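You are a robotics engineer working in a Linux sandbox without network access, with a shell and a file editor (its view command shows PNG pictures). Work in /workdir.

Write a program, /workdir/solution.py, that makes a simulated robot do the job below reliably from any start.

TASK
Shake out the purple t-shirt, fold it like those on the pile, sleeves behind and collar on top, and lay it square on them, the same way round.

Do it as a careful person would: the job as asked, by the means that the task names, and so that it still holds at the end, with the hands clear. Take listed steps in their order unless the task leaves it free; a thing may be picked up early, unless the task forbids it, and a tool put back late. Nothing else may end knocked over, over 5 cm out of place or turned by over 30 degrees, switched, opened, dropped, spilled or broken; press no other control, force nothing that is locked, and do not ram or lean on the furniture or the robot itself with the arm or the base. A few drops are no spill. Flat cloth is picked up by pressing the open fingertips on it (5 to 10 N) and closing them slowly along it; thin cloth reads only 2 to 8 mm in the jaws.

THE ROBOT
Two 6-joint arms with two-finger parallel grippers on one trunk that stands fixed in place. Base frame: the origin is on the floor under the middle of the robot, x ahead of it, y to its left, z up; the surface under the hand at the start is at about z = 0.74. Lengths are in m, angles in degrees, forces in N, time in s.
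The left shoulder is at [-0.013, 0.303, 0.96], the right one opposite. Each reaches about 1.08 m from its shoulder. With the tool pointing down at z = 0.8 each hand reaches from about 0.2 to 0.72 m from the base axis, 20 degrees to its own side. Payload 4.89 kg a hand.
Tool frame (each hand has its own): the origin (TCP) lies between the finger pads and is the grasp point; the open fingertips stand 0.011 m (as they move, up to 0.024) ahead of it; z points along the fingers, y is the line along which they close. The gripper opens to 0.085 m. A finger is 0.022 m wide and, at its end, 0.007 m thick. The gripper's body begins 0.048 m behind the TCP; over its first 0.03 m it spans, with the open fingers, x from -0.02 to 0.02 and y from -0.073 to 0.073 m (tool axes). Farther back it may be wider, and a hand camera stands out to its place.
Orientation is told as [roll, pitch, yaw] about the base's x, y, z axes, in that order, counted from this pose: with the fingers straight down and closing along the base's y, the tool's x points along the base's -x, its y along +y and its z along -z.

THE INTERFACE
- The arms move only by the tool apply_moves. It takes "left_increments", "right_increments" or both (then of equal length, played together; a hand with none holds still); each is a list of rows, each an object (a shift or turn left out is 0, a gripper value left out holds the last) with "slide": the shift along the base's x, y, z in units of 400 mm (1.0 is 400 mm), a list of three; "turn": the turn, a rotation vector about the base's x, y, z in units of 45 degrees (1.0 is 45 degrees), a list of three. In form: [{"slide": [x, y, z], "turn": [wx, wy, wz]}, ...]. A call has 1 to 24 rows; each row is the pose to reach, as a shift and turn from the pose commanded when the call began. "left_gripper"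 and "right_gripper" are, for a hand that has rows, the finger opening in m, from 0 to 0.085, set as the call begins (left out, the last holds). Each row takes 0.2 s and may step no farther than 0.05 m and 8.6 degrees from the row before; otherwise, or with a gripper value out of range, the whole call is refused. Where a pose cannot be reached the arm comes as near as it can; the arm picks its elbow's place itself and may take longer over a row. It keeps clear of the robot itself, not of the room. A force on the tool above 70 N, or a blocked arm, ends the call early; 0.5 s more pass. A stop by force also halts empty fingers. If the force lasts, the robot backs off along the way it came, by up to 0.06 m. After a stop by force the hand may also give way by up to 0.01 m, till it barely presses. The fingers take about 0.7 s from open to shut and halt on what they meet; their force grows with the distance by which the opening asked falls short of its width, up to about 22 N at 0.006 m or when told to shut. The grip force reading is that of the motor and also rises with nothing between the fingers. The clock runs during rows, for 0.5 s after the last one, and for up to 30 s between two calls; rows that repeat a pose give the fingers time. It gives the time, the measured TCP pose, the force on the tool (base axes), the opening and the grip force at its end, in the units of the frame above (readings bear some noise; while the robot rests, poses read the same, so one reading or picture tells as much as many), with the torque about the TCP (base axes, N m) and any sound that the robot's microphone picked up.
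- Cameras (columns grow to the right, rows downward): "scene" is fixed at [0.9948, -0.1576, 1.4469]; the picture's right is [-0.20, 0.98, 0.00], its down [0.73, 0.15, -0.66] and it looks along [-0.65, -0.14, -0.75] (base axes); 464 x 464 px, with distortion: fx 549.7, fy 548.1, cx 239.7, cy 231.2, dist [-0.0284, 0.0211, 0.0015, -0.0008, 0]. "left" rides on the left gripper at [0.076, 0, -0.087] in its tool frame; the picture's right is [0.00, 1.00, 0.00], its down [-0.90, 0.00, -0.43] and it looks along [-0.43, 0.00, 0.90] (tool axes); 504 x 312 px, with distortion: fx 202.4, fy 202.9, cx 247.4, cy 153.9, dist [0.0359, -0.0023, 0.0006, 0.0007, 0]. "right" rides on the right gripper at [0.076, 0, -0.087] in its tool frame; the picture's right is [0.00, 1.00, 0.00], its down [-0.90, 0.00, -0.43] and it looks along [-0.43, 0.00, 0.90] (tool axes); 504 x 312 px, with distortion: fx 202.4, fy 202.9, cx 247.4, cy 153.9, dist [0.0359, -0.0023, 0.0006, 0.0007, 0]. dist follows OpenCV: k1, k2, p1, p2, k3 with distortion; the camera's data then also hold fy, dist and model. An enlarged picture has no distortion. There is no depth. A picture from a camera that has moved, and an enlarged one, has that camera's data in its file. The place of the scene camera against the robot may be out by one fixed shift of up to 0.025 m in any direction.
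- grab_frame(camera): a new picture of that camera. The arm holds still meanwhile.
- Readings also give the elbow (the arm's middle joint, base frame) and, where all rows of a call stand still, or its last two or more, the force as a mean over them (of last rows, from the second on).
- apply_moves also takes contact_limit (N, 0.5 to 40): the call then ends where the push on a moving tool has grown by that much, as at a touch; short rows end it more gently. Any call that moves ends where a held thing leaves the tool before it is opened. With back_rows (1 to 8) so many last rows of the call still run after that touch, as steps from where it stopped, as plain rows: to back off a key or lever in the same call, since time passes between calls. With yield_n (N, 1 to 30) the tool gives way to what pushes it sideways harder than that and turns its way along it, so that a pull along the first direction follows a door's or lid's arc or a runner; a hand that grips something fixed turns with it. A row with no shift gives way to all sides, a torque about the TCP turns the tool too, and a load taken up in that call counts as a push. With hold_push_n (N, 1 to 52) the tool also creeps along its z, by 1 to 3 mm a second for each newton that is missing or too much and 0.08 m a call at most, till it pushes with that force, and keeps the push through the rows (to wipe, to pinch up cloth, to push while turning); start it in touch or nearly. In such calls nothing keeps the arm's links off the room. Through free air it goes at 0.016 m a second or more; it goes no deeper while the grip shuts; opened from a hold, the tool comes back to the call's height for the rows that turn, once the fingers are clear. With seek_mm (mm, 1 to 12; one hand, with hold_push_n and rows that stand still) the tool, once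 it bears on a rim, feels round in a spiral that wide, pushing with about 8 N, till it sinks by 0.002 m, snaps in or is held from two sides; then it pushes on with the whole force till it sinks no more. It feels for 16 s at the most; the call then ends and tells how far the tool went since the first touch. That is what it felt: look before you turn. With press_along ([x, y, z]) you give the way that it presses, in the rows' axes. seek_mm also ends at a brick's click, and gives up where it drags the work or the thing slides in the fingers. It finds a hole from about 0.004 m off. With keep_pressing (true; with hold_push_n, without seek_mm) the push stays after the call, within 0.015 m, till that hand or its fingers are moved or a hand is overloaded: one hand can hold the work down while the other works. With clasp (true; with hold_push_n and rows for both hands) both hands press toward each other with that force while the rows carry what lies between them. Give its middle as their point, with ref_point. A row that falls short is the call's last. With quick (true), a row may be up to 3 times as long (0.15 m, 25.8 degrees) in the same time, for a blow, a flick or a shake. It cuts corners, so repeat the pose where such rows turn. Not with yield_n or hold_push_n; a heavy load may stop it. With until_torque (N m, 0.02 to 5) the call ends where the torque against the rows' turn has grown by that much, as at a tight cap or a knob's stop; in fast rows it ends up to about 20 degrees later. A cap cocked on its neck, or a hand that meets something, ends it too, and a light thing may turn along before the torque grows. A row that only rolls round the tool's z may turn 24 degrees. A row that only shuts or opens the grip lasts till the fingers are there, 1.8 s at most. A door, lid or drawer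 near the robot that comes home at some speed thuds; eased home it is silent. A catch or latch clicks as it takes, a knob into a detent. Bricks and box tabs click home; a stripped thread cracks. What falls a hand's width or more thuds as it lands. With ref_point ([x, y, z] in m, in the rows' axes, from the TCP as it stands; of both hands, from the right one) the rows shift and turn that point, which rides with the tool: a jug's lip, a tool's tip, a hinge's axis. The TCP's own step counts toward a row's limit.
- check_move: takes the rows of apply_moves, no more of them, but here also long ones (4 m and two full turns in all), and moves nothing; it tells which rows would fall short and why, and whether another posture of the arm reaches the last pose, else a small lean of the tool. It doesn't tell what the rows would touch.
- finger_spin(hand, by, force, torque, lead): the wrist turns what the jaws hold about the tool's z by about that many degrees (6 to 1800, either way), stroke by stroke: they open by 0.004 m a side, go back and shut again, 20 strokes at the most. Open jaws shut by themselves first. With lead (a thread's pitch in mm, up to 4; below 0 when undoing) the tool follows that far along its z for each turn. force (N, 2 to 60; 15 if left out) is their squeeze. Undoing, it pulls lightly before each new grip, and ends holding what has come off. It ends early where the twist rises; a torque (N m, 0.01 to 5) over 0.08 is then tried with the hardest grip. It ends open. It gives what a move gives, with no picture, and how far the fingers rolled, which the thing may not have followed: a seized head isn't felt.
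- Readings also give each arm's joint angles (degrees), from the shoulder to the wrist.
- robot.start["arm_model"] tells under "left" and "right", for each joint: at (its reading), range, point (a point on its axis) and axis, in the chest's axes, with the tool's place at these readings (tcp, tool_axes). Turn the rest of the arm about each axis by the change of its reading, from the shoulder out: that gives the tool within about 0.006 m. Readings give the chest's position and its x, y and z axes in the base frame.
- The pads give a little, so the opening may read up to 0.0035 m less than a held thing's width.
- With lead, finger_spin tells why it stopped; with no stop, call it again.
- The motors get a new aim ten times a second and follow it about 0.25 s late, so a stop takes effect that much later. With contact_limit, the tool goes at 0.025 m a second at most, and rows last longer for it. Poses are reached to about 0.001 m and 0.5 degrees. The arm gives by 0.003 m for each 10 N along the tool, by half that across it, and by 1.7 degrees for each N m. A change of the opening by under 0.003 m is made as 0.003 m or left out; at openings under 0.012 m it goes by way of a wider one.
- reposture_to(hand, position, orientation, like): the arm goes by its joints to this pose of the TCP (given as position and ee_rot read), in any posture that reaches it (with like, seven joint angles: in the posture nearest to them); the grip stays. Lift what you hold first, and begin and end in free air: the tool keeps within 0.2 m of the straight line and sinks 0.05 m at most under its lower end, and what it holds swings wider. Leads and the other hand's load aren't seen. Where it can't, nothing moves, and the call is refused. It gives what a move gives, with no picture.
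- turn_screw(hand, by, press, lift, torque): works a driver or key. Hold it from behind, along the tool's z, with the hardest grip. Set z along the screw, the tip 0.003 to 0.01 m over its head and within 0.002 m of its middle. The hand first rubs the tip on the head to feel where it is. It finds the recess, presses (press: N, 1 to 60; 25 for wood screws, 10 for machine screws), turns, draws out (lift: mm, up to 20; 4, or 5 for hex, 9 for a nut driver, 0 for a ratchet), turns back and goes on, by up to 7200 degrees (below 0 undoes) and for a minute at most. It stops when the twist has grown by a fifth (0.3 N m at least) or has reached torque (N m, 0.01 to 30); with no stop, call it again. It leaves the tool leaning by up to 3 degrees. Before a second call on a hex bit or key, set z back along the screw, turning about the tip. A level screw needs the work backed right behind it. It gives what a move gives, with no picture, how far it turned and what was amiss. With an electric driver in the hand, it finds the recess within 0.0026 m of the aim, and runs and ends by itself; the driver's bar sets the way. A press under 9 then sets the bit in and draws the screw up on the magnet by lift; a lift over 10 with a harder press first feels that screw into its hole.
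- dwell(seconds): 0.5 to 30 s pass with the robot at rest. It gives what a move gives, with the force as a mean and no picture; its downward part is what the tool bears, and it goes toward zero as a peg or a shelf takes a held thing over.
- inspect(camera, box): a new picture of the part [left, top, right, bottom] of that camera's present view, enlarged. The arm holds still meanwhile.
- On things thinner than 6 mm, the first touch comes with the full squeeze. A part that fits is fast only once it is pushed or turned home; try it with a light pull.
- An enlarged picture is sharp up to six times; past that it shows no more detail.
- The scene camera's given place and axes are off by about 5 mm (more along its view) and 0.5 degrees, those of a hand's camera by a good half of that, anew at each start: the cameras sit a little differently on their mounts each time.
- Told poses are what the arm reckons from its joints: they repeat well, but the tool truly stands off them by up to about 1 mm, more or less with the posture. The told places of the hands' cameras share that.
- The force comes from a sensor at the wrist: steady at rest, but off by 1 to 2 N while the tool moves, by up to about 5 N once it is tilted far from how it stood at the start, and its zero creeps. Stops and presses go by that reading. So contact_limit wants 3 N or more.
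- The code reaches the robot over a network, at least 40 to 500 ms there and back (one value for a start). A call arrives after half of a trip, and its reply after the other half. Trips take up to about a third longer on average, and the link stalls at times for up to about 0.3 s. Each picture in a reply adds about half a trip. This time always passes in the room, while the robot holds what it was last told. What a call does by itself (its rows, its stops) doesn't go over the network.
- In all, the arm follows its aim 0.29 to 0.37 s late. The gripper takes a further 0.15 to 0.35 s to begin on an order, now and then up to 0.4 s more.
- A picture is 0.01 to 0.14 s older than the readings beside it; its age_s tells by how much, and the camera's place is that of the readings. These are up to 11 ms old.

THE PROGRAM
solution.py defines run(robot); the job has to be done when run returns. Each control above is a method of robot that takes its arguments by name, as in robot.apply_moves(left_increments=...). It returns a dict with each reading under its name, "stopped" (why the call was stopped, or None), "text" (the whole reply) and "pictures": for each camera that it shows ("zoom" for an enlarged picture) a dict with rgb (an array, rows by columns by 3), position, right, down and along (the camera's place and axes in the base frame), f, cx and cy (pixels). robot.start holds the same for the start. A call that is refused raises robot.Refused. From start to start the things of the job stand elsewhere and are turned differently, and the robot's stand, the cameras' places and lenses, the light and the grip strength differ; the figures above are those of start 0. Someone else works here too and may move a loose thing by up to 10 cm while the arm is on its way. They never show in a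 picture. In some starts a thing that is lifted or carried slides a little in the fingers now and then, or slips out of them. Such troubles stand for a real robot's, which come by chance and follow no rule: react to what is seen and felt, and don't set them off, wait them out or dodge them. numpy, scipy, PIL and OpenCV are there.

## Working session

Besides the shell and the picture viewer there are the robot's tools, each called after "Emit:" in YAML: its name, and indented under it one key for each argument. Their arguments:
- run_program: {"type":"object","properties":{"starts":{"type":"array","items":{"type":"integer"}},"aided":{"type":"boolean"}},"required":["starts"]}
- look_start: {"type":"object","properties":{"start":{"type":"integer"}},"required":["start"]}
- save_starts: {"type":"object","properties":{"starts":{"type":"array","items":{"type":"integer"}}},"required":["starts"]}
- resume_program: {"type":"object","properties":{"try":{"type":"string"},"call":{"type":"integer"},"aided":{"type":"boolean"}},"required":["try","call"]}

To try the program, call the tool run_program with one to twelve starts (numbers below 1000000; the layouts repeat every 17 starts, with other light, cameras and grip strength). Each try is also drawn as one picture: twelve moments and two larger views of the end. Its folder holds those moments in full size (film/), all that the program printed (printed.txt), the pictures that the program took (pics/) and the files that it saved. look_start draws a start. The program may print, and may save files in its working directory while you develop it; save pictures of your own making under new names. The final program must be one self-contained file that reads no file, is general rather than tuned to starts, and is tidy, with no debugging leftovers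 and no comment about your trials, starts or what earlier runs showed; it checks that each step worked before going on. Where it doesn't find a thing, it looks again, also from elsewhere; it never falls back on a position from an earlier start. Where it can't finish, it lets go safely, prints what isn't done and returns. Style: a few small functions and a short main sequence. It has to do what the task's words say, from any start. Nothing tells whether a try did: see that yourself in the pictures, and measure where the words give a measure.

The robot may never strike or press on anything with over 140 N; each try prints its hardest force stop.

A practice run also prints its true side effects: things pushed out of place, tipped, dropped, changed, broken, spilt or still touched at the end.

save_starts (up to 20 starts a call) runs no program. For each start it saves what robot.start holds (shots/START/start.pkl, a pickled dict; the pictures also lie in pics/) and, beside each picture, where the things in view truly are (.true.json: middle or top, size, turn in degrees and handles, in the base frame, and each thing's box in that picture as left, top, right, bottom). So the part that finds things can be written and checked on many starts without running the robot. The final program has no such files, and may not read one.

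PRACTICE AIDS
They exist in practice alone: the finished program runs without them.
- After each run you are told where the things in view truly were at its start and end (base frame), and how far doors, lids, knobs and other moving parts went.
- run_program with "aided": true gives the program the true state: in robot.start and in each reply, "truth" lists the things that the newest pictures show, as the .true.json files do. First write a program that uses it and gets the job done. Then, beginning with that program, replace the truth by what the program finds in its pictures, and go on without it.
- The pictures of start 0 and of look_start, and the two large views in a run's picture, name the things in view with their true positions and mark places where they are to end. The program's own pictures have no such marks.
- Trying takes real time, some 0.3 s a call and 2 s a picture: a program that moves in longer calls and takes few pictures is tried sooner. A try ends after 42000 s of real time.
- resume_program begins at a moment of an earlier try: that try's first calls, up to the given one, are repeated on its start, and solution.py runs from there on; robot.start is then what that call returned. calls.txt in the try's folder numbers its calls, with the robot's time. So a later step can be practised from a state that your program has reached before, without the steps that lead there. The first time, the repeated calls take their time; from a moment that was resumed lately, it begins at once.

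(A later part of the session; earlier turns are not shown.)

View /workdir/v/a.png

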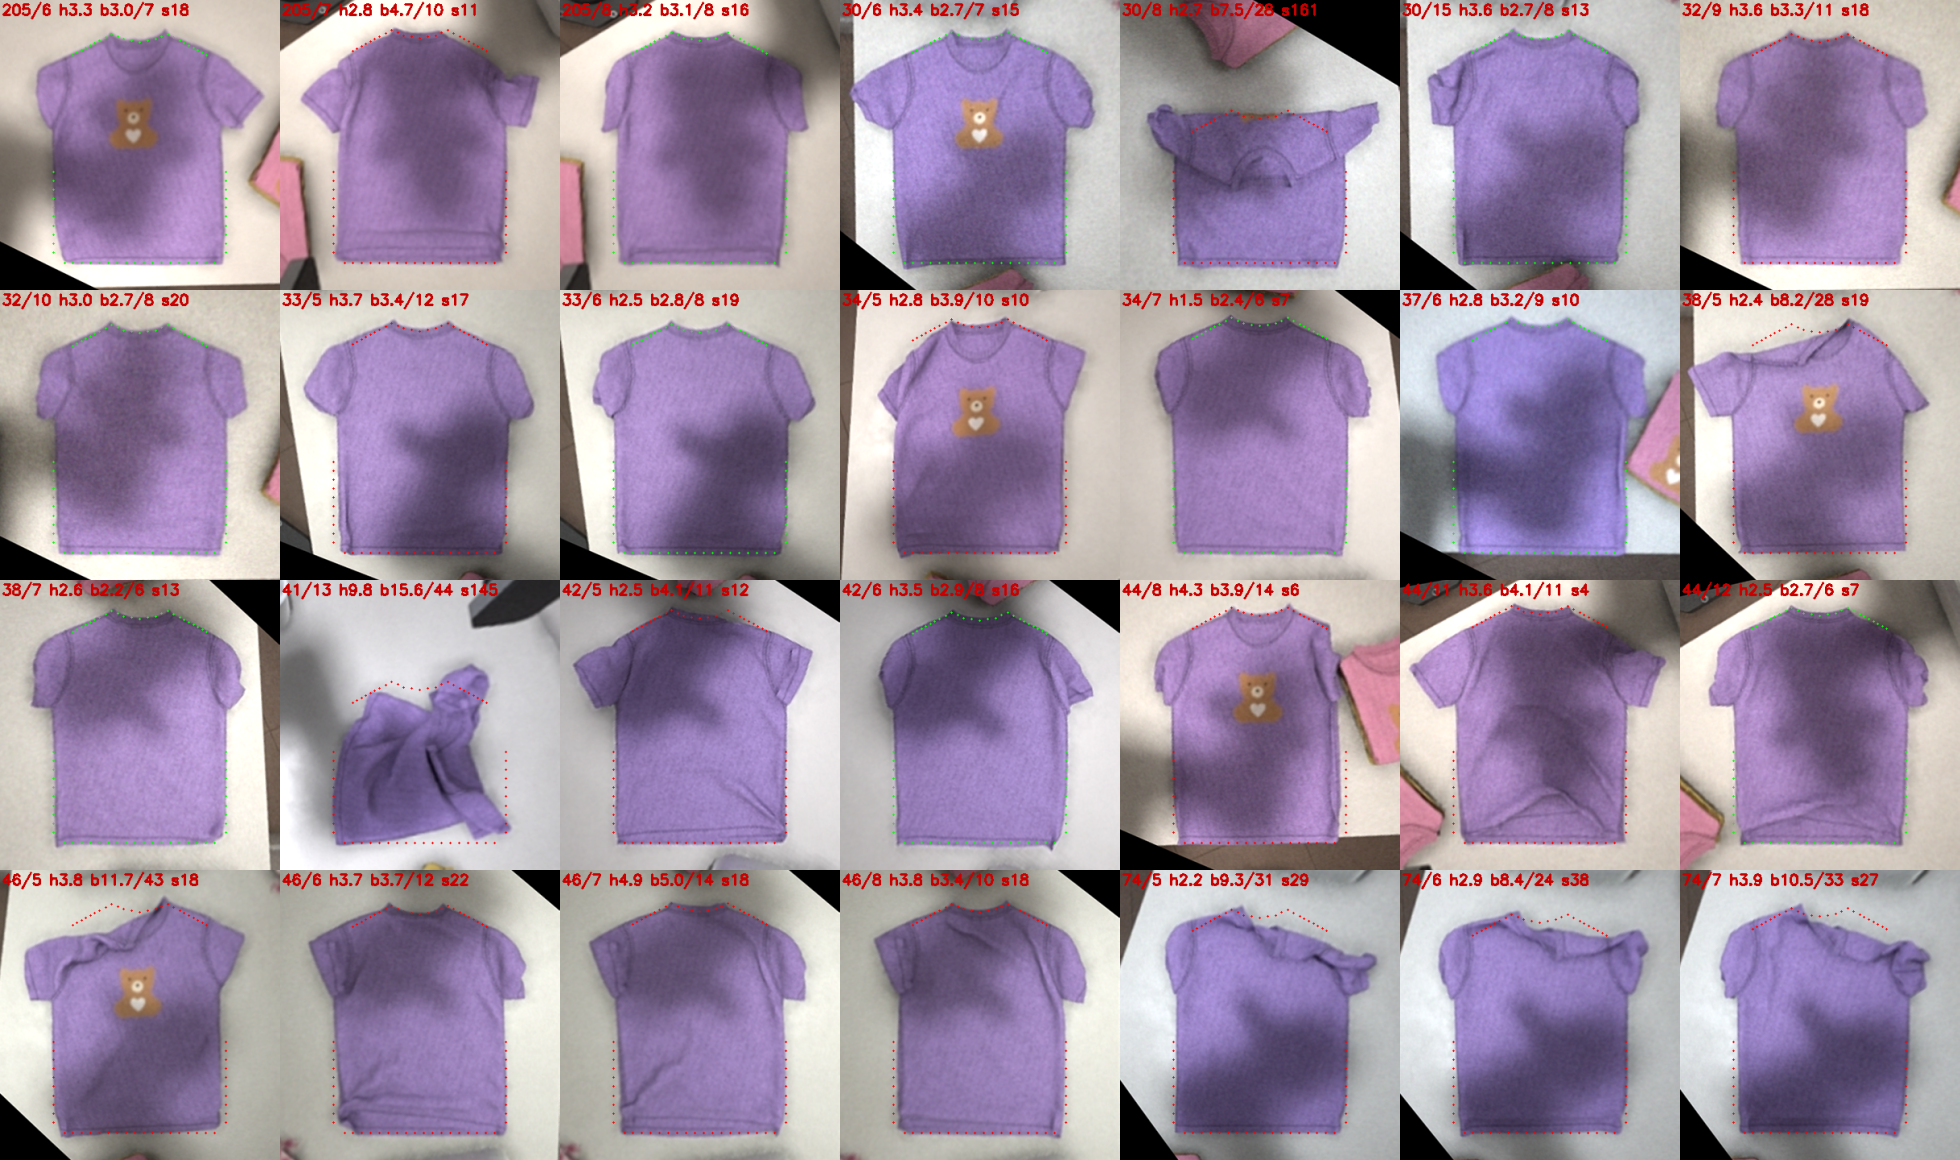

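```bash
cd /workdir; ls; ls dev; wc -l dev/c*.py dev/hook.py dev/x2.py; cat dev/c1_arms.py
```

```text
dev
pics
runs
shots
solution.py
start0
v
b.py
c1_arms.py
c2_see.py
c3_spread.py
c4_fold.py
col.py
e1.py
e2.py
e3.py
e4.py
e5.py
e6.py
e7.py
fitc.py
fitc2.py
fitc3.py
fitc4.py
geo.py
heaps.py
hook.py
lay.py
lib0.py
lib1.py
lib2.py
mk.py
mk5.py
mock0.py
mock1.py
mock2.py
mocks.sh
ov.py
ov2.py
seq.py
surv.py
t_flat.py
t_hem.py
t_place.py
t_reach.py
t_rel.py
t_survey.py
t_tub.py
t_wall.py
t_why.py
t_why2.py
t_why3.py
tb.py
tile.py
tops.py
vs.py
x1.py
x2.py
  387 dev/c1_arms.py
  187 dev/c2_see.py
  245 dev/c3_spread.py
  175 dev/c4_fold.py
   11 dev/col.py
   91 dev/hook.py
   61 dev/x2.py
 1157 total
"""Shakes out the purple t-shirt, folds it like those on the pile and lays it on them.

Points are (x, y) in the base frame and heights count from the table top. A hand's pose is
[x, y, height, lean x, lean y, yaw] of its fingertips; the lean is the way its top is tipped.
"""
import itertools
import re
from types import SimpleNamespace

import cv2
import numpy as np
from scipy import ndimage, optimize
from scipy.spatial.transform import Rotation

TABLE = 0.74
TIP = 0.023
TRAVEL_HEIGHT = 0.16
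SIDE = {"left": 1, "right": -1}
BASE = {hand: np.array([0.06, 0.42 * side, 0.96 - TABLE]) for hand, side in SIDE.items()}
PARK = {hand: np.array([0.44, 0.44 * side, 0.30, 0, 0, 0]) for hand, side in SIDE.items()}
DOWN = np.diag([-1.0, 1.0, -1.0])
CELL = 0.002
GRID = np.stack(np.meshgrid(np.arange(0, 1.4, CELL), np.arange(-1.1, 1.0, CELL), indexing="ij"), -1)
RANDOM = np.random.default_rng(0)

PILE_HEIGHT = 0.042
HALF_WIDTH, LENGTH = 0.161, 0.446


class Unfinished(Exception):
    """The job cannot go on."""


class Spoiled(Unfinished):
    """The shirt has to be shaken out anew."""


# ---------------------------------------------------------------- plane geometry

def norm(v):
    return np.linalg.norm(v, axis=-1)


def unit(v):
    return v / (norm(v)[..., None] + 1e-12)


def angle(v):
    return np.degrees(np.arctan2(v[..., 1], v[..., 0]))


def heading(degrees):
    return np.stack([np.cos(np.radians(degrees)), np.sin(np.radians(degrees))], -1)


def left_of(v):
    return np.stack([-v[..., 1], v[..., 0]], -1)


def wrap(degrees, period=360):
    return (degrees + period / 2) % period - period / 2


def above(value, limit):
    return np.maximum(value - limit, 0)


def at(image, points):
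    """Values of an image over GRID at these points."""
    index = np.rint((points[..., :2] - GRID[0, 0]) / CELL).astype(int)
    return image[index[..., 0].clip(0, image.shape[0] - 1), index[..., 1].clip(0, image.shape[1] - 1)]


def mirrored(points):
    return np.vstack([points, np.multiply(points, [-1, 1])])


class Frame:
    """Axes on the table: y runs along a direction, x to the left of it."""

    def __init__(self, origin, degrees):
        self.origin, self.angle = np.asarray(origin, float), float(degrees)
        self.y = heading(self.angle)
        self.x = left_of(self.y)

    def world(self, points):
        return self.origin + np.asarray(points) @ [self.x, self.y]

    def local(self, points):
        return (points - self.origin) @ np.transpose([self.x, self.y])


# ---------------------------------------------------------------- a model of the arms

BALLS = np.array([35, 50, 50, 55, 40, 60, 60, 50, 50, 60, 60, 60, 60, 60, 90, 90, 68, 68, 68, 85, 85]) / 1000
OWN_ARM_GAP = np.array([0.15, 0.17, 0.18, 0.19, 0.15, 0.19, 0.15])
HULL = np.array([[a * x, b * y, z] for a in (1, -1) for b in (1, -1)
                 for x, y, z in ((0.012, 0.035, -0.035), (0.02, 0.06, -0.07), (0.04, 0.04, -0.12))]
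                + [[0.10, y, z] for y in (0.025, -0.025) for z in (-0.095, -0.13)])
LEANS = np.array([p for p in itertools.product(np.arange(-67.5, 68, 7.5), repeat=2) if np.hypot(*p) <= 70])
LEAN_CHANGE = norm(LEANS[:, None] - LEANS) ** 2 / 60


def tool_axes(poses):
    poses = np.atleast_2d(poses)
    lean = Rotation.from_rotvec(np.c_[-poses[:, 4], poses[:, 3], np.zeros(len(poses))], degrees=True)
    return (lean * Rotation.from_euler("z", poses[:, 5:], degrees=True)).as_matrix() @ DOWN


def arm_at(hand, poses):
    """Centres of the BALLS that cover the arm, how far it is stretched, and its last joint's angle."""
    poses, side, base = np.atleast_2d(poses), SIDE[hand], BASE[hand]
    axes, tip = tool_axes(poses), poses[:, :3]
    x, z = axes[:, :, 0], axes[:, :, 2]
    wrist3 = tip - (TIP + 0.242) * z
    swing = angle(wrist3 - base) + side * np.degrees(np.arcsin(np.minimum(0.134 / norm((wrist3 - base)[:, :2]), 1)))
    across = np.c_[-left_of(heading(swing)), np.zeros(len(poses))]
    link = unit(np.cross(across, z))
    wrist2 = wrist3 - 0.1 * link
    wrist1 = wrist2 - 0.134 * side * across
    span, ahead = norm(wrist1 - base), unit(wrist1 - base)
    foot = np.clip((0.425 ** 2 - 0.392 ** 2 + span ** 2) / (2 * span), 0, 0.425)[:, None]
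    elbow = base + foot * ahead + np.sqrt(0.425 ** 2 - foot ** 2) * np.cross(across, ahead)
    balls = [tip - k * z for k in (0.04, 0.09, 0.145, 0.205)] + [tip - 0.11 * z + 0.076 * x, wrist3, wrist2]
    balls += [wrist3 - 0.035 * z, wrist2 - 0.035 * link, (wrist1 + wrist2) / 2]
    balls += [wrist1 + k * (elbow - wrist1) for k in np.linspace(0, 1, 5)]
    balls += [elbow + k * (base - elbow) + 0.138 * side * across for k in np.linspace(0, 1, 5)] + [base + 0 * tip]
    roll = np.degrees(np.arctan2((np.cross(x, link) * z).sum(1), -(x * link).sum(1)))
    rough = swing - poses[:, 5]
    return np.stack(balls, 1), span, rough + wrap(roll - rough)


def distances(a, b):
    return np.sqrt(above((a ** 2).sum(-1)[..., None] + (b ** 2).sum(-1)[..., None, :] - 2 * a @ b.swapaxes(-1, -2), 0))


def trouble(hand, poses, relief):
    """By how much each pose is out of reach or too near the room or the robot's body; and the arm's balls."""
    shape, poses = poses.shape[:-1], poses.reshape(-1, 6)
    balls, span, roll = arm_at(hand, poses)
    hull = poses[:, None, :3] + HULL @ tool_axes(poses).swapaxes(1, 2)
    total = above(span, 0.80) + above(abs(roll), 166) / 500 + above(at(relief, poses), poses[:, 2])
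    total += above(at(relief, hull) + 0.012, hull[..., 2]).max(1)
    total += above(at(relief, balls[:, 5:11]) + 0.08, balls[:, 5:11, 2]).max(1)
    total += above(OWN_ARM_GAP, distances(balls[:, :7], balls[:, 16:]).min(2)).max(1)
    total += above(0.15, norm(balls[:, :11, :2])).max(1)
    return total.reshape(shape), balls.reshape(*shape, -1, 3)


def clash(balls, others, margin):
    """By how much two arms are nearer to each other than the margin."""
    return above(margin + BALLS[:, None] + BALLS, distances(balls, others)).max((-1, -2))


def within_reach(hand, poses):
    poses = np.array(poses, float)
    poses[:, :2] -= 1.2 * above(arm_at(hand, poses)[1], 0.807)[:, None] * unit(poses[:, :2] - BASE[hand][:2])
    return poses


def rows_between(start, end, step, turn):
    change = end - start
    count = np.ceil(max(norm(change[:, :3]).max() / step, norm(change[:, 3:]).max() / turn, 1))
    return list(np.linspace(start, end, int(count) + 1)[1:])


def plan_travel(start, goal, relief):
    """A route of poses for both hands that keeps them high and the arms apart, and how tight it gets."""
    def raised(poses):
        return np.maximum(poses, [-np.inf, -np.inf, TRAVEL_HEIGHT, -np.inf, -np.inf, -np.inf])

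    def rated(stations):
        route = np.array([start, raised(start), *raised(stations), raised(goal), goal])
        rows = np.vstack([rows_between(a, b, 0.04, 8) for a, b in zip(route, route[1:])])
        (left, left_balls), (right, right_balls) = (trouble(hand, rows[:, i], relief) for i, hand in enumerate(SIDE))
        tight = clash(left_balls, right_balls, 0.08)
        return SimpleNamespace(route=route, tight=tight.max(), cost=len(rows) + 1e4 * np.sum(tight ** 2 + left ** 2 + right ** 2),
                               clear=tight.max() <= max(tight[0], tight[-1], 0.02) and max(left + right) < 0.03)

    best = rated(np.empty((0, 2, 6)))
    if not best.clear:
        stops = np.array([start, list(PARK.values()), goal])
        orders = [[0, 0, 0], [0, 0, 1], [0, 1, 1], [1, 1, 1], [0, 1, 2], [1, 1, 2], [1, 2, 2], [2, 2, 2]]
        routes = [rated(np.stack([stops[a, 0], stops[b, 1]], 1)) for a in orders for b in orders]
        best = min(routes + [rated(np.linspace(start, goal, 5)[1:-1])], key=lambda option: option.cost)
        for _ in range(0 if best.clear else 250):
            change = RANDOM.normal(size=(3, 2, 6)) * [0.06, 0.06, 0.06, 12, 12, 20] * (RANDOM.random((3, 2, 1)) < 0.3)
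            best = min(best, rated(best.route[2:-2] + change), key=lambda option: option.cost)
    return best


def lean_choices(hand, closing, way, relief):
    """All poses along a way of [x, y, height, wished lean, turn], by [way round, waypoint, lean], with their cost."""
    swing = angle(way[0, :2] - BASE[hand][:2])
    yaws = swing + wrap(closing + np.array([-90, 90]) - swing)
    poses = np.tile(way[:, None], (2, 1, len(LEANS), 1))
    poses[..., 3:5] = (LEANS @ np.stack([heading(yaws), heading(yaws + 90)], 1))[:, None]
    poses[..., 5] += yaws[:, None, None]
    bad, balls = trouble(hand, poses, relief)
    cost = norm(poses[..., 3:5] - way[:, None, 3:5]) ** 2 / 60
    cost[:, 0] += np.where(LEANS[:, 1] == 0, 0.02 * abs(yaws - swing)[:, None], np.inf)
    return SimpleNamespace(poses=poses, bad=bad, balls=balls, cost=cost)


def smoothest(choices, others):
    """The path through the choices that changes its lean least and keeps clear of the other arm's balls."""
    bad = choices.bad + sum(clash(choices.balls, balls[:, None], 0.035) for balls in others)
    cost = choices.cost + 6000 * bad
    total, links = cost[:, 0], []
    for row in cost.swapaxes(0, 1)[1:]:
        step = total[:, None] + LEAN_CHANGE
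        links.append(step.argmin(2))
        total = step.min(2) + row
    way_round, *leans = np.unravel_index(total.argmin(), total.shape)
    for link in links[::-1]:
        leans.insert(0, link[way_round, leans[0]])
    index = way_round, np.arange(len(leans)), leans
    return SimpleNamespace(cost=total.min(), poses=choices.poses[index], balls=choices.balls[index], trouble=bad[index].max())


def plan_paths(closings, ways, relief):
    """Paths for one hand or both, each planned in turn round the other."""
    choices = {hand: lean_choices(hand, closings[hand], np.array(way, float), relief) for hand, way in ways.items()}
    parked = [arm_at(hand, PARK[hand])[0] for hand in SIDE if hand not in ways]
    paths = {}
    for hand in list(ways) * (2 * len(ways) - 1):
        paths[hand] = smoothest(choices[hand], parked + [path.balls for other, path in paths.items() if other != hand])
    return paths


def waypoint(point, height, lean=(0, 0), turn=0):
    return [*point, height, *lean, turn]


def line_turn(left, right):
    """How far the line from the right hand to the left one is turned from the arms' most open stance."""
    middle = (left + right) / 2
    return wrap(angle(left - right) - angle(unit(BASE["left"][:2] - middle) - unit(BASE["right"][:2] - middle)))


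def plan_pinch(hand, spot, inward, bite, relief):
    """The line along which to close the fingers at a spot: inward over the cloth's edge if the arm allows it."""
    turns = np.array([0, 20, -20, 40, -40, 65, -65, 90])
    leans = np.unique(LEANS)
    costs = []
    for closing in angle(inward) + turns:
        yaw = wrap(closing - 90 - angle(spot - BASE[hand][:2]), 180) + angle(spot - BASE[hand][:2])
        poses = np.array([waypoint(spot, 0, lean * heading(y), y) for y in (yaw, yaw - 180, yaw + 180) for lean in leans])
        costs.append((6000 * trouble(hand, poses, relief)[0] + norm(poses[:, 3:5]) ** 2 / 200).min())
    closing = angle(inward) + turns[np.argmin(costs + abs(turns) / 4)]
    shift = heading(closing) * (heading(closing) @ inward) * bite / 2
    return SimpleNamespace(closing=closing, spot=spot, shift=shift, held=spot + shift, cost=min(costs + abs(turns) / 4))


def plan_carry(spots, routes, relief, bite=0.04):
    """The best way to pinch at spots [(point, inward)] and follow one of routes(hands, held points), or None."""
    best = None
    for hands in itertools.permutations(SIDE, len(spots)):
        pinches = {hand: plan_pinch(hand, *spot, bite, relief) for hand, spot in zip(hands, spots)}
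        crossed = len(hands) == 2 and abs(line_turn(pinches["left"].spot, pinches["right"].spot)) > 105
        if crossed or max(pinch.cost for pinch in pinches.values()) > 120:
            continue
        for extra, ways, *note in routes(hands, np.array([pinch.held for pinch in pinches.values()])):
            if best and extra > best.cost:
                break
            ways = {hand: [waypoint(pinches[hand].spot, 0)] + list(way) for hand, way in zip(hands, ways)}
            paths = plan_paths({hand: pinch.closing for hand, pinch in pinches.items()}, ways, relief)
            cost = extra + sum(paths[hand].cost + pinches[hand].cost for hand in hands)
            if max(path.trouble for path in paths.values()) < 0.012 and (best is None or cost < best.cost):
                best = SimpleNamespace(cost=cost, pinches=pinches, bite=bite, note=note,
                                       paths={hand: path.poses for hand, path in paths.items()})
    return best


# ---------------------------------------------------------------- moving the arms

class Arms:
    def __init__(self, robot):
        self.robot, self.reading, self.relief = robot, robot.start, np.zeros((1, 1))
        self.yaw = {hand: robot.start[hand + "_ee_rot"][2] for hand in SIDE}

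    def pose(self, hand):
        axes = Rotation.from_euler("xyz", self.reading[hand + "_ee_rot"], degrees=True).as_matrix() @ DOWN
        tip = self.reading[hand + "_position"] + TIP * axes[:, 2] - [0, 0, TABLE]
        lean = -unit(axes[:2, 2]) * np.degrees(np.arccos(np.clip(-axes[2, 2], -1, 1)))
        yaw = angle((tool_axes(np.r_[tip, lean, 0])[0] @ DOWN).T @ axes[:, 1]) - 90
        return np.r_[tip, lean, self.yaw[hand] + wrap(yaw - self.yaw[hand])]

    def holding(self, hands):
        return all(0.0008 < self.reading[hand + "_gripper_width"] < 0.028 for hand in hands)

    def play(self, rows, opening=None, **options):
        """One call with rows of poses, the first being the present one; gives the number of rows that ran."""
        for hand, poses in rows.items():
            axes = tool_axes(poses)
            tcp = poses[:, :3] - TIP * axes[:, :, 2]
            turns = Rotation.from_matrix(axes @ axes[0].T).as_rotvec(degrees=True) / 45
            options[hand + "_increments"] = [{"slide": slide.tolist(), "turn": turn.tolist()}
                                             for slide, turn in zip((tcp[1:] - tcp[0]) / 0.4, turns[1:])]
            if opening is not None:
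                options[hand + "_gripper"] = opening
        self.reading = self.robot.apply_moves(**options)
        short = re.search(r"(?:as the arm can:|stopped in) row (\d+)", self.reading["text"])
        done = min(int(short[1]), len(poses) - 1) if short else len(poses) - 1
        self.yaw.update({hand: poses[done, 5] for hand, poses in rows.items()})
        return done

    def go(self, paths, step=0.045, wait=0, settle=1, **options):
        """Moves the hands together through their paths' poses; tells whether nothing stopped them."""
        goals = np.array([within_reach(hand, path) for hand, path in paths.items()]).swapaxes(0, 1)
        goals, turn = list(goals) + [goals[-1]] * settle, 20 if options.get("quick") else 7
        for _ in range(8):
            rows, reached = [np.array([self.pose(hand) for hand in paths])] * (1 + wait), []
            for goal in goals:
                rows += rows_between(rows[-1], goal, step, turn)
                reached.append(len(rows) - 1)
            done = self.play(dict(zip(paths, np.swapaxes(rows[:25], 0, 1))), **options)
            skipped = done < len(rows[1:25])
            goals, wait = [goal for goal, row in zip(goals, reached) if row > done][skipped and done not in reached:], 0
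            if self.reading["stopped"] or not goals:
                break
        return not self.reading["stopped"]

    def miss(self, goals):
        return max(norm(self.pose(hand)[:3] - goal[:3]) for hand, goal in goals.items())

    def travel(self, goals, opening=None):
        """Takes empty hands to their goals; a hand without a goal parks."""
        goals = {hand: within_reach(hand, [goal])[0] for hand, goal in goals.items()}
        for attempt in range(4):
            ends = {**PARK, **(goals if attempt != 2 else {})}
            way = plan_travel(np.array([self.pose(hand) for hand in SIDE]), np.array(list(ends.values())), self.relief)
            pace = dict(step=0.11, quick=True) if way.tight < 0.03 and attempt == 0 else dict(step=0.04)
            self.go(dict(zip(SIDE, way.route[1:].swapaxes(0, 1))), opening=opening, **pace)
            if self.miss({**PARK, **goals}) < 0.03 and (not goals or self.miss(goals) < 0.01):
                return True
        return False

    def press(self, poses, opening, thickness, force):
        """Sets the open fingertips down on cloth that lies up to this high."""
        def over(height):
            return {hand: pose + [0, 0, height + 0.011 * np.sin(np.radians(norm(pose[3:5]))), 0, 0, 0] for hand, pose in poses.items()}

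        return (self.travel(over(0.115), opening)
                and self.go({hand: [pose] for hand, pose in over(thickness + 0.006).items()}, step=0.03, settle=0)
                and self.go({hand: [self.pose(hand)] for hand in poses}, settle=2 + int(min(thickness, 0.02) / 0.006),
                            hold_push_n=force, press_along=[0, 0, -1]))

    def pinch(self, plan, thickness, force):
        """Presses, then sweeps the outer finger over the cloth's edge to the inner one."""
        if not self.press({hand: path[0] for hand, path in plan.paths.items()}, plan.bite, thickness, force):
            return False
        paths = {hand: self.pose(hand) + np.outer([0.5, 1], np.r_[pinch.shift, 0, 0, 0, 0])
                 for hand, pinch in plan.pinches.items()}
        self.go(paths, wait=V["pinch_wait"], opening=0, hold_push_n=force, press_along=[0, 0, -1])
        return self.holding(paths)

    def release(self, plan, stroke):
        """Opens the fingers and rises, first stroking the pinched fold flat along their closing line."""
        self.go({hand: [self.pose(hand)] for hand in plan.paths}, settle=0, opening=plan.bite)
        paths = {}
        for hand, path in plan.paths.items():
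            along = heading(plan.pinches[hand].closing + path[-1, 5] - path[0, 5])
            rises = 0.006 + 0.03 * np.sin(np.radians(norm(path[-1, 3:5]))), 0.095
            paths[hand] = self.pose(hand) + [np.r_[stroke * along, rise, 0, 0, 0] for rise in rises]
        self.go(paths, step=0.03, settle=0)

    def carry(self, plan, thickness=0.0, force=7, stroke=0.0, shake_at=None, slow_from=None):
        """Pinches, follows the plan and lets go; tells whether the cloth was held all the way."""
        def follow(index, **options):
            return self.go({hand: path[index] for hand, path in plan.paths.items()}, **options)

        if plan is None:
            return False
        held = self.pinch(plan, thickness, force)
        if held and shake_at:
            held = (follow(slice(1, shake_at + 1), settle=0)
                    and follow(shake_at + np.array([1, 1, 0, 0, 1, 1, 0, 0]), step=0.14, settle=0, quick=True)
                    and follow(slice(shake_at + 2, None), wait=V["lay_wait"], step=V["lay_step"]))
        elif held and slow_from:
            held = follow(slice(1, slow_from), step=0.035) and peek(self) and follow(slice(slow_from, None), step=0.02)
        elif held:
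            held = follow(slice(1, None), step=0.035)
        if not held and max(self.pose(hand)[2] for hand in plan.paths) > 0.17:
            follow(slice(-2, None))
        self.release(plan, stroke * held)
        return held
```

```bash
cd /workdir; cat dev/c2_see.py
```

```text
# ---------------------------------------------------------------- seeing

def overhead(picture, height):
    """A picture redrawn over GRID as if all in it lay at this height, with the table's colour made white."""
    ray = np.dstack([GRID, np.full(GRID.shape[:2], TABLE + height)]) - picture["position"]
    depth = np.maximum(ray @ picture["along"], 1e-3)
    x, y = np.clip(ray @ picture["right"] / depth, -2, 2), np.clip(ray @ picture["down"] / depth, -2, 2)
    k1, k2, p1, p2, k3 = picture.get("dist", np.zeros(5))
    r2 = x * x + y * y
    radial = 1 + r2 * (k1 + r2 * (k2 + r2 * k3))
    column = picture["f"] * (x * radial + 2 * p1 * x * y + p2 * (r2 + 2 * x * x)) + picture["cx"]
    row = picture.get("fy", picture["f"]) * (y * radial + p1 * (r2 + 2 * y * y) + 2 * p2 * x * y) + picture["cy"]
    rgb = np.asarray(picture["rgb"], np.float32)
    inside = (r2 < 4) & (column > 1) & (row > 1) & (column < rgb.shape[1] - 2) & (row < rgb.shape[0] - 2)
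    seen = inside & ((y < 0.13) | (abs(x) < 0.30) & (y < 0.62))
    light = rgb[rgb.sum(2) >= np.percentile(rgb.sum(2), 75)]
    rgb = cv2.remap(rgb / np.median(light, 0), column.astype(np.float32), row.astype(np.float32), cv2.INTER_LINEAR)
    red, green, blue = cv2.GaussianBlur(rgb * inside[..., None], (0, 0), 0.8).transpose(2, 0, 1)
    total = red + green + blue + 0.2
    return SimpleNamespace(
        seen=seen, light=np.log(total),
        purple=((blue - green) / total > 0.075) & (blue > red),
        pink=((red - green) / total > 0.075) & (blue > green) & (red > blue),
        orange=((red - blue) / total > 0.13) & (green > blue))


def largest(mask):
    labels, _ = ndimage.label(mask)
    return labels == 1 + np.argmax(np.bincount(labels.ravel(), minlength=2)[1:])


def grown(mask, reach):
    return cv2.distanceTransform(np.uint8(~mask), cv2.DIST_L2, 5) * CELL <= reach


def garment(view, colour):
    """The largest patch of a colour together with its orange print, or None."""
    core = largest(~grown(~grown(colour, 0.003), 0.005))
    core = grown(core, 0.003)
    if core.sum() * CELL ** 2 < 0.005:
        return None
    hull = cv2.fillConvexPoly(np.zeros(core.shape, np.uint8), cv2.convexHull(cv2.findNonZero(np.uint8(core))), 1) > 0
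    emblem = view.orange & grown(hull, 0.006)
    mask = core | grown(emblem, 0.012) & ~grown(~grown(core | emblem, 0.012), 0.012)
    mask = ndimage.binary_fill_holes(largest(mask))
    edge = max(cv2.findContours(np.uint8(mask), cv2.RETR_EXTERNAL, cv2.CHAIN_APPROX_NONE)[0], key=len)
    corners = cv2.approxPolyDP(edge, 2.5, True)[:, 0]
    outside, inside = (cv2.distanceTransform(np.uint8(m), cv2.DIST_L2, 5) for m in (~mask, mask))
    return SimpleNamespace(
        view=view, mask=mask, points=GRID[mask], emblem=GRID[emblem & mask], area=mask.sum() * CELL ** 2,
        outline=GRID[edge[:, 0, 1], edge[:, 0, 0]], corners=GRID[corners[:, 1], corners[:, 0]],
        gap=CELL * np.where(mask, 0.5 - inside, outside - 0.5), whole=view.seen[grown(mask, 0.008)].all())


def photograph(arms, centre, facing=None, height=0.48):
    """A picture of the table round a point, from the hand that is nearest to it."""
    hand = min(SIDE, key=lambda h: norm(centre - BASE[h][:2]))
    out = unit(centre - BASE[hand][:2])
    ahead = out if facing is None else facing
    poses = np.array([waypoint(centre - 0.05 * ahead - back * out, height, 5 * ahead - 100 * back * out,
                               angle(out) + wrap(angle(ahead) - angle(out))) for back in np.arange(0, 0.4, 0.01)])
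    arms.travel({hand: poses[np.argmin(trouble(hand, poses, arms.relief)[0])]}, opening=0.085)
    return arms.robot.grab_frame(camera=hand)["pictures"][hand]


def find(arms, colour, centre, level, height=0.48):
    """The garment of this colour, seen whole. Looks again from elsewhere where it is cut off or missing."""
    places = [centre + offset for offset in ([0, 0.3], [0, -0.3], [0.2, 0], [-0.2, 0])]
    cloth, facing = None, None
    for attempt in range(7):
        view = overhead(photograph(arms, centre, facing, height), level)
        cloth = garment(view, getattr(view, colour) & view.seen)
        if cloth and (cloth.whole or attempt >= 2):
            return cloth
        if cloth:
            centre, size, turn = cv2.minAreaRect(np.float32(cloth.outline))
            centre, height = np.array(centre), height + 0.04
            out = angle(centre - min(BASE.values(), key=lambda base: norm(centre - base[:2]))[:2])
            facing = heading(out + wrap(turn + 90 * (size[0] > size[1]) - out, 180))
        elif places:
            centre = places.pop(0)
    raise Unfinished(f"the {colour} shirt was not found")


def rectangle(cloth):
    """The frame at the middle of a folded shirt, y toward its collar (away from its print), and its size."""
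    def bounds(degrees):
        return np.percentile(Frame([0, 0], degrees).local(cloth.points[::3]), [1.5, 98.5], axis=0)

    turn = min(np.arange(0, 90, 1.0), key=lambda degrees: np.ptp(bounds(degrees), axis=0).prod())
    centre = Frame([0, 0], turn).world(bounds(turn).mean(0))
    if len(cloth.emblem) > 100:
        away = angle(centre - cloth.emblem.mean(0))
        turn = away + wrap(turn - away, 90)
    return Frame(centre, turn), np.ptp(bounds(turn), axis=0) / 0.97


# ---------------------------------------------------------------- the table and what stands on it

def table_edge(view, centre):
    """The table's frame: origin on its front edge, y inward. The edge is the strongest step down in brightness."""
    clear = view.seen & ~grown(view.purple | view.pink, 0.015)
    inward = angle(centre) + np.arange(-70, 70, 1.0)
    depths, along = np.arange(0.04, 0.5, 0.004), np.arange(-0.28, 0.281, 0.01)
    ahead = heading(inward)[:, None, None]
    lines = centre - depths[:, None, None] * ahead + along[:, None] * left_of(ahead)
    near, far = lines - 0.006 * ahead, lines + 0.006 * ahead
    step = np.clip(at(view.light, far) - at(view.light, near), -0.4, 0.4) * at(clear, near) * at(clear, far)
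    i, j = np.unravel_index(step.mean(2).argmax(), step.shape[:2])
    return Frame(centre - depths[j] * heading(inward[i]), inward[i])


def wall_depth(view, frame):
    """How far in the table meets the wall: a dark seam along it."""
    depths, along = np.arange(0.45, 0.9, 0.004), np.arange(-0.35, 0.351, 0.01)
    lines = frame.world(np.stack(np.broadcast_arrays(along, depths[:, None]), -1))
    sides = [lines - 0.02 * frame.y, lines + 0.02 * frame.y]
    dip = np.minimum(*[at(view.light, side) for side in sides]) - at(view.light, lines)
    return depths[(np.clip(dip, -0.05, 0.05) * at(view.seen, sides[0]) * at(view.seen, sides[1])).sum(1).argmax()]


def find_tub(picture, where):
    """The cells under the washing tub, found by its thin bright rim."""
    view = overhead(picture, 0.083)
    light = cv2.GaussianBlur(view.light, (0, 0), 1.0)
    ridge = np.max([light - np.maximum(np.roll(light, step, (0, 1)), np.roll(light, np.negative(step), (0, 1)))
                    for step in ((5, 0), (0, 5), (4, 4), (4, -4))], axis=0)
    ridge = np.float32(np.clip(ridge, 0, 0.06) * (where & ~grown(~view.seen, 0.015)))[::2, ::2]
    patch = np.stack(np.meshgrid(*[np.arange(-46, 47) * 2 * CELL] * 2, indexing="ij"), -1)

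    def beyond_rim(frame, points):
        corner = abs(frame.local(points)) - [0.098, 0.093]
        return norm(above(corner, 0)) + np.minimum(corner.max(-1), 0) - 0.032

    best = (0.018, None)
    for degrees in range(0, 180, 3):
        rim = np.float32(abs(beyond_rim(Frame([0, 0], degrees), patch)) < 0.003)
        score = cv2.filter2D(ridge, -1, rim / rim.sum(), borderType=cv2.BORDER_CONSTANT)
        if score.max() > best[0]:
            best = score.max(), Frame(GRID[::2, ::2][np.unravel_index(score.argmax(), score.shape)], degrees)
    return best[0], beyond_rim(best[1], GRID) < 0.025 if best[1] else np.zeros(GRID.shape[:2], bool)


class Table:
    """relief: the height of what stands at each cell; crowding: how far a cell lies outside the free top."""

    def __init__(self, arms):
        views = [overhead(picture, 0.03) for picture in arms.robot.start["pictures"].values()]
        near = (norm(GRID) > 0.35) & (norm(GRID) < 1.1)
        heap = max((largest(view.purple & near) for view in views), key=np.sum)
        shirt = find(arms, "purple", GRID[heap].mean(0) if heap.any() else np.array([0.65, 0]), 0.01)
        self.shirt_at = shirt.points.mean(0)
        self.frame = table_edge(shirt.view, self.shirt_at)
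        self.read([photograph(arms, self.frame.world([across, 0.28]), self.frame.y) for across in (0.22, 0, -0.22)])
        self.find_pile(arms)

    def read(self, pictures):
        views = [overhead(picture, 0) for picture in pictures]
        across, depth = self.frame.local(GRID).transpose(2, 0, 1)
        wall = np.median([wall_depth(view, self.frame) for view in views])
        self.top = (depth > 0) & (depth < wall) & (abs(across) < 0.65)
        seen = np.any([view.seen for view in views], axis=0)
        shirt = grown(np.any([largest(view.purple) for view in views], axis=0), 0.02)
        pink = np.any([view.pink & view.seen for view in views], axis=0) & self.top & (depth > 0.02) & ~shirt
        pile = largest(~grown(~pink, 0.014))
        self.pile_at = GRID[pile].mean(0) if pile.any() else self.frame.origin
        self.fixed = np.where(depth > 0, 0.0, np.where(GRID[..., 0] < 0.2, 0.06, -0.3))
        self.fixed[self.top & (~seen & (depth > 0.2) | grown(pink & ~grown(pile, 0.08), 0.015))] = 0.06
        plain = self.top & (depth > 0.03) & ~grown(pink, 0.025) & ~shirt
        self.fixed[max((find_tub(picture, plain) for picture in pictures), key=lambda tub: tub[0])[1]] = 0.09
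        self.fixed[(depth > wall - 0.02) | (across > 0.58) & (depth > -0.1)] = 1.0
        self.top &= (abs(across) < 0.45) & (depth > 0.025)

    def find_pile(self, arms):
        self.set_pile(find(arms, "pink", self.pile_at, PILE_HEIGHT - 0.012, height=0.36))
        arms.relief = self.relief

    def set_pile(self, cloth):
        self.pile, self.pile_size = rectangle(cloth)
        self.pile_at = self.pile.origin
        under = (abs(self.pile.local(GRID)) < self.pile_size / 2 + 0.006).all(-1)
        self.relief = np.where(under, PILE_HEIGHT, self.fixed)
        free = self.top & ~grown(self.relief > 0, 0.025) & ~grown(self.relief > 0.05, 0.03) & ~grown(self.relief > 0.5, 0.07)
        self.crowding = cv2.distanceTransform(np.uint8(~free), cv2.DIST_L2, 5) * CELL
        self.spots = GRID[::8, ::8][self.crowding[::8, ::8] < 0.02]
```

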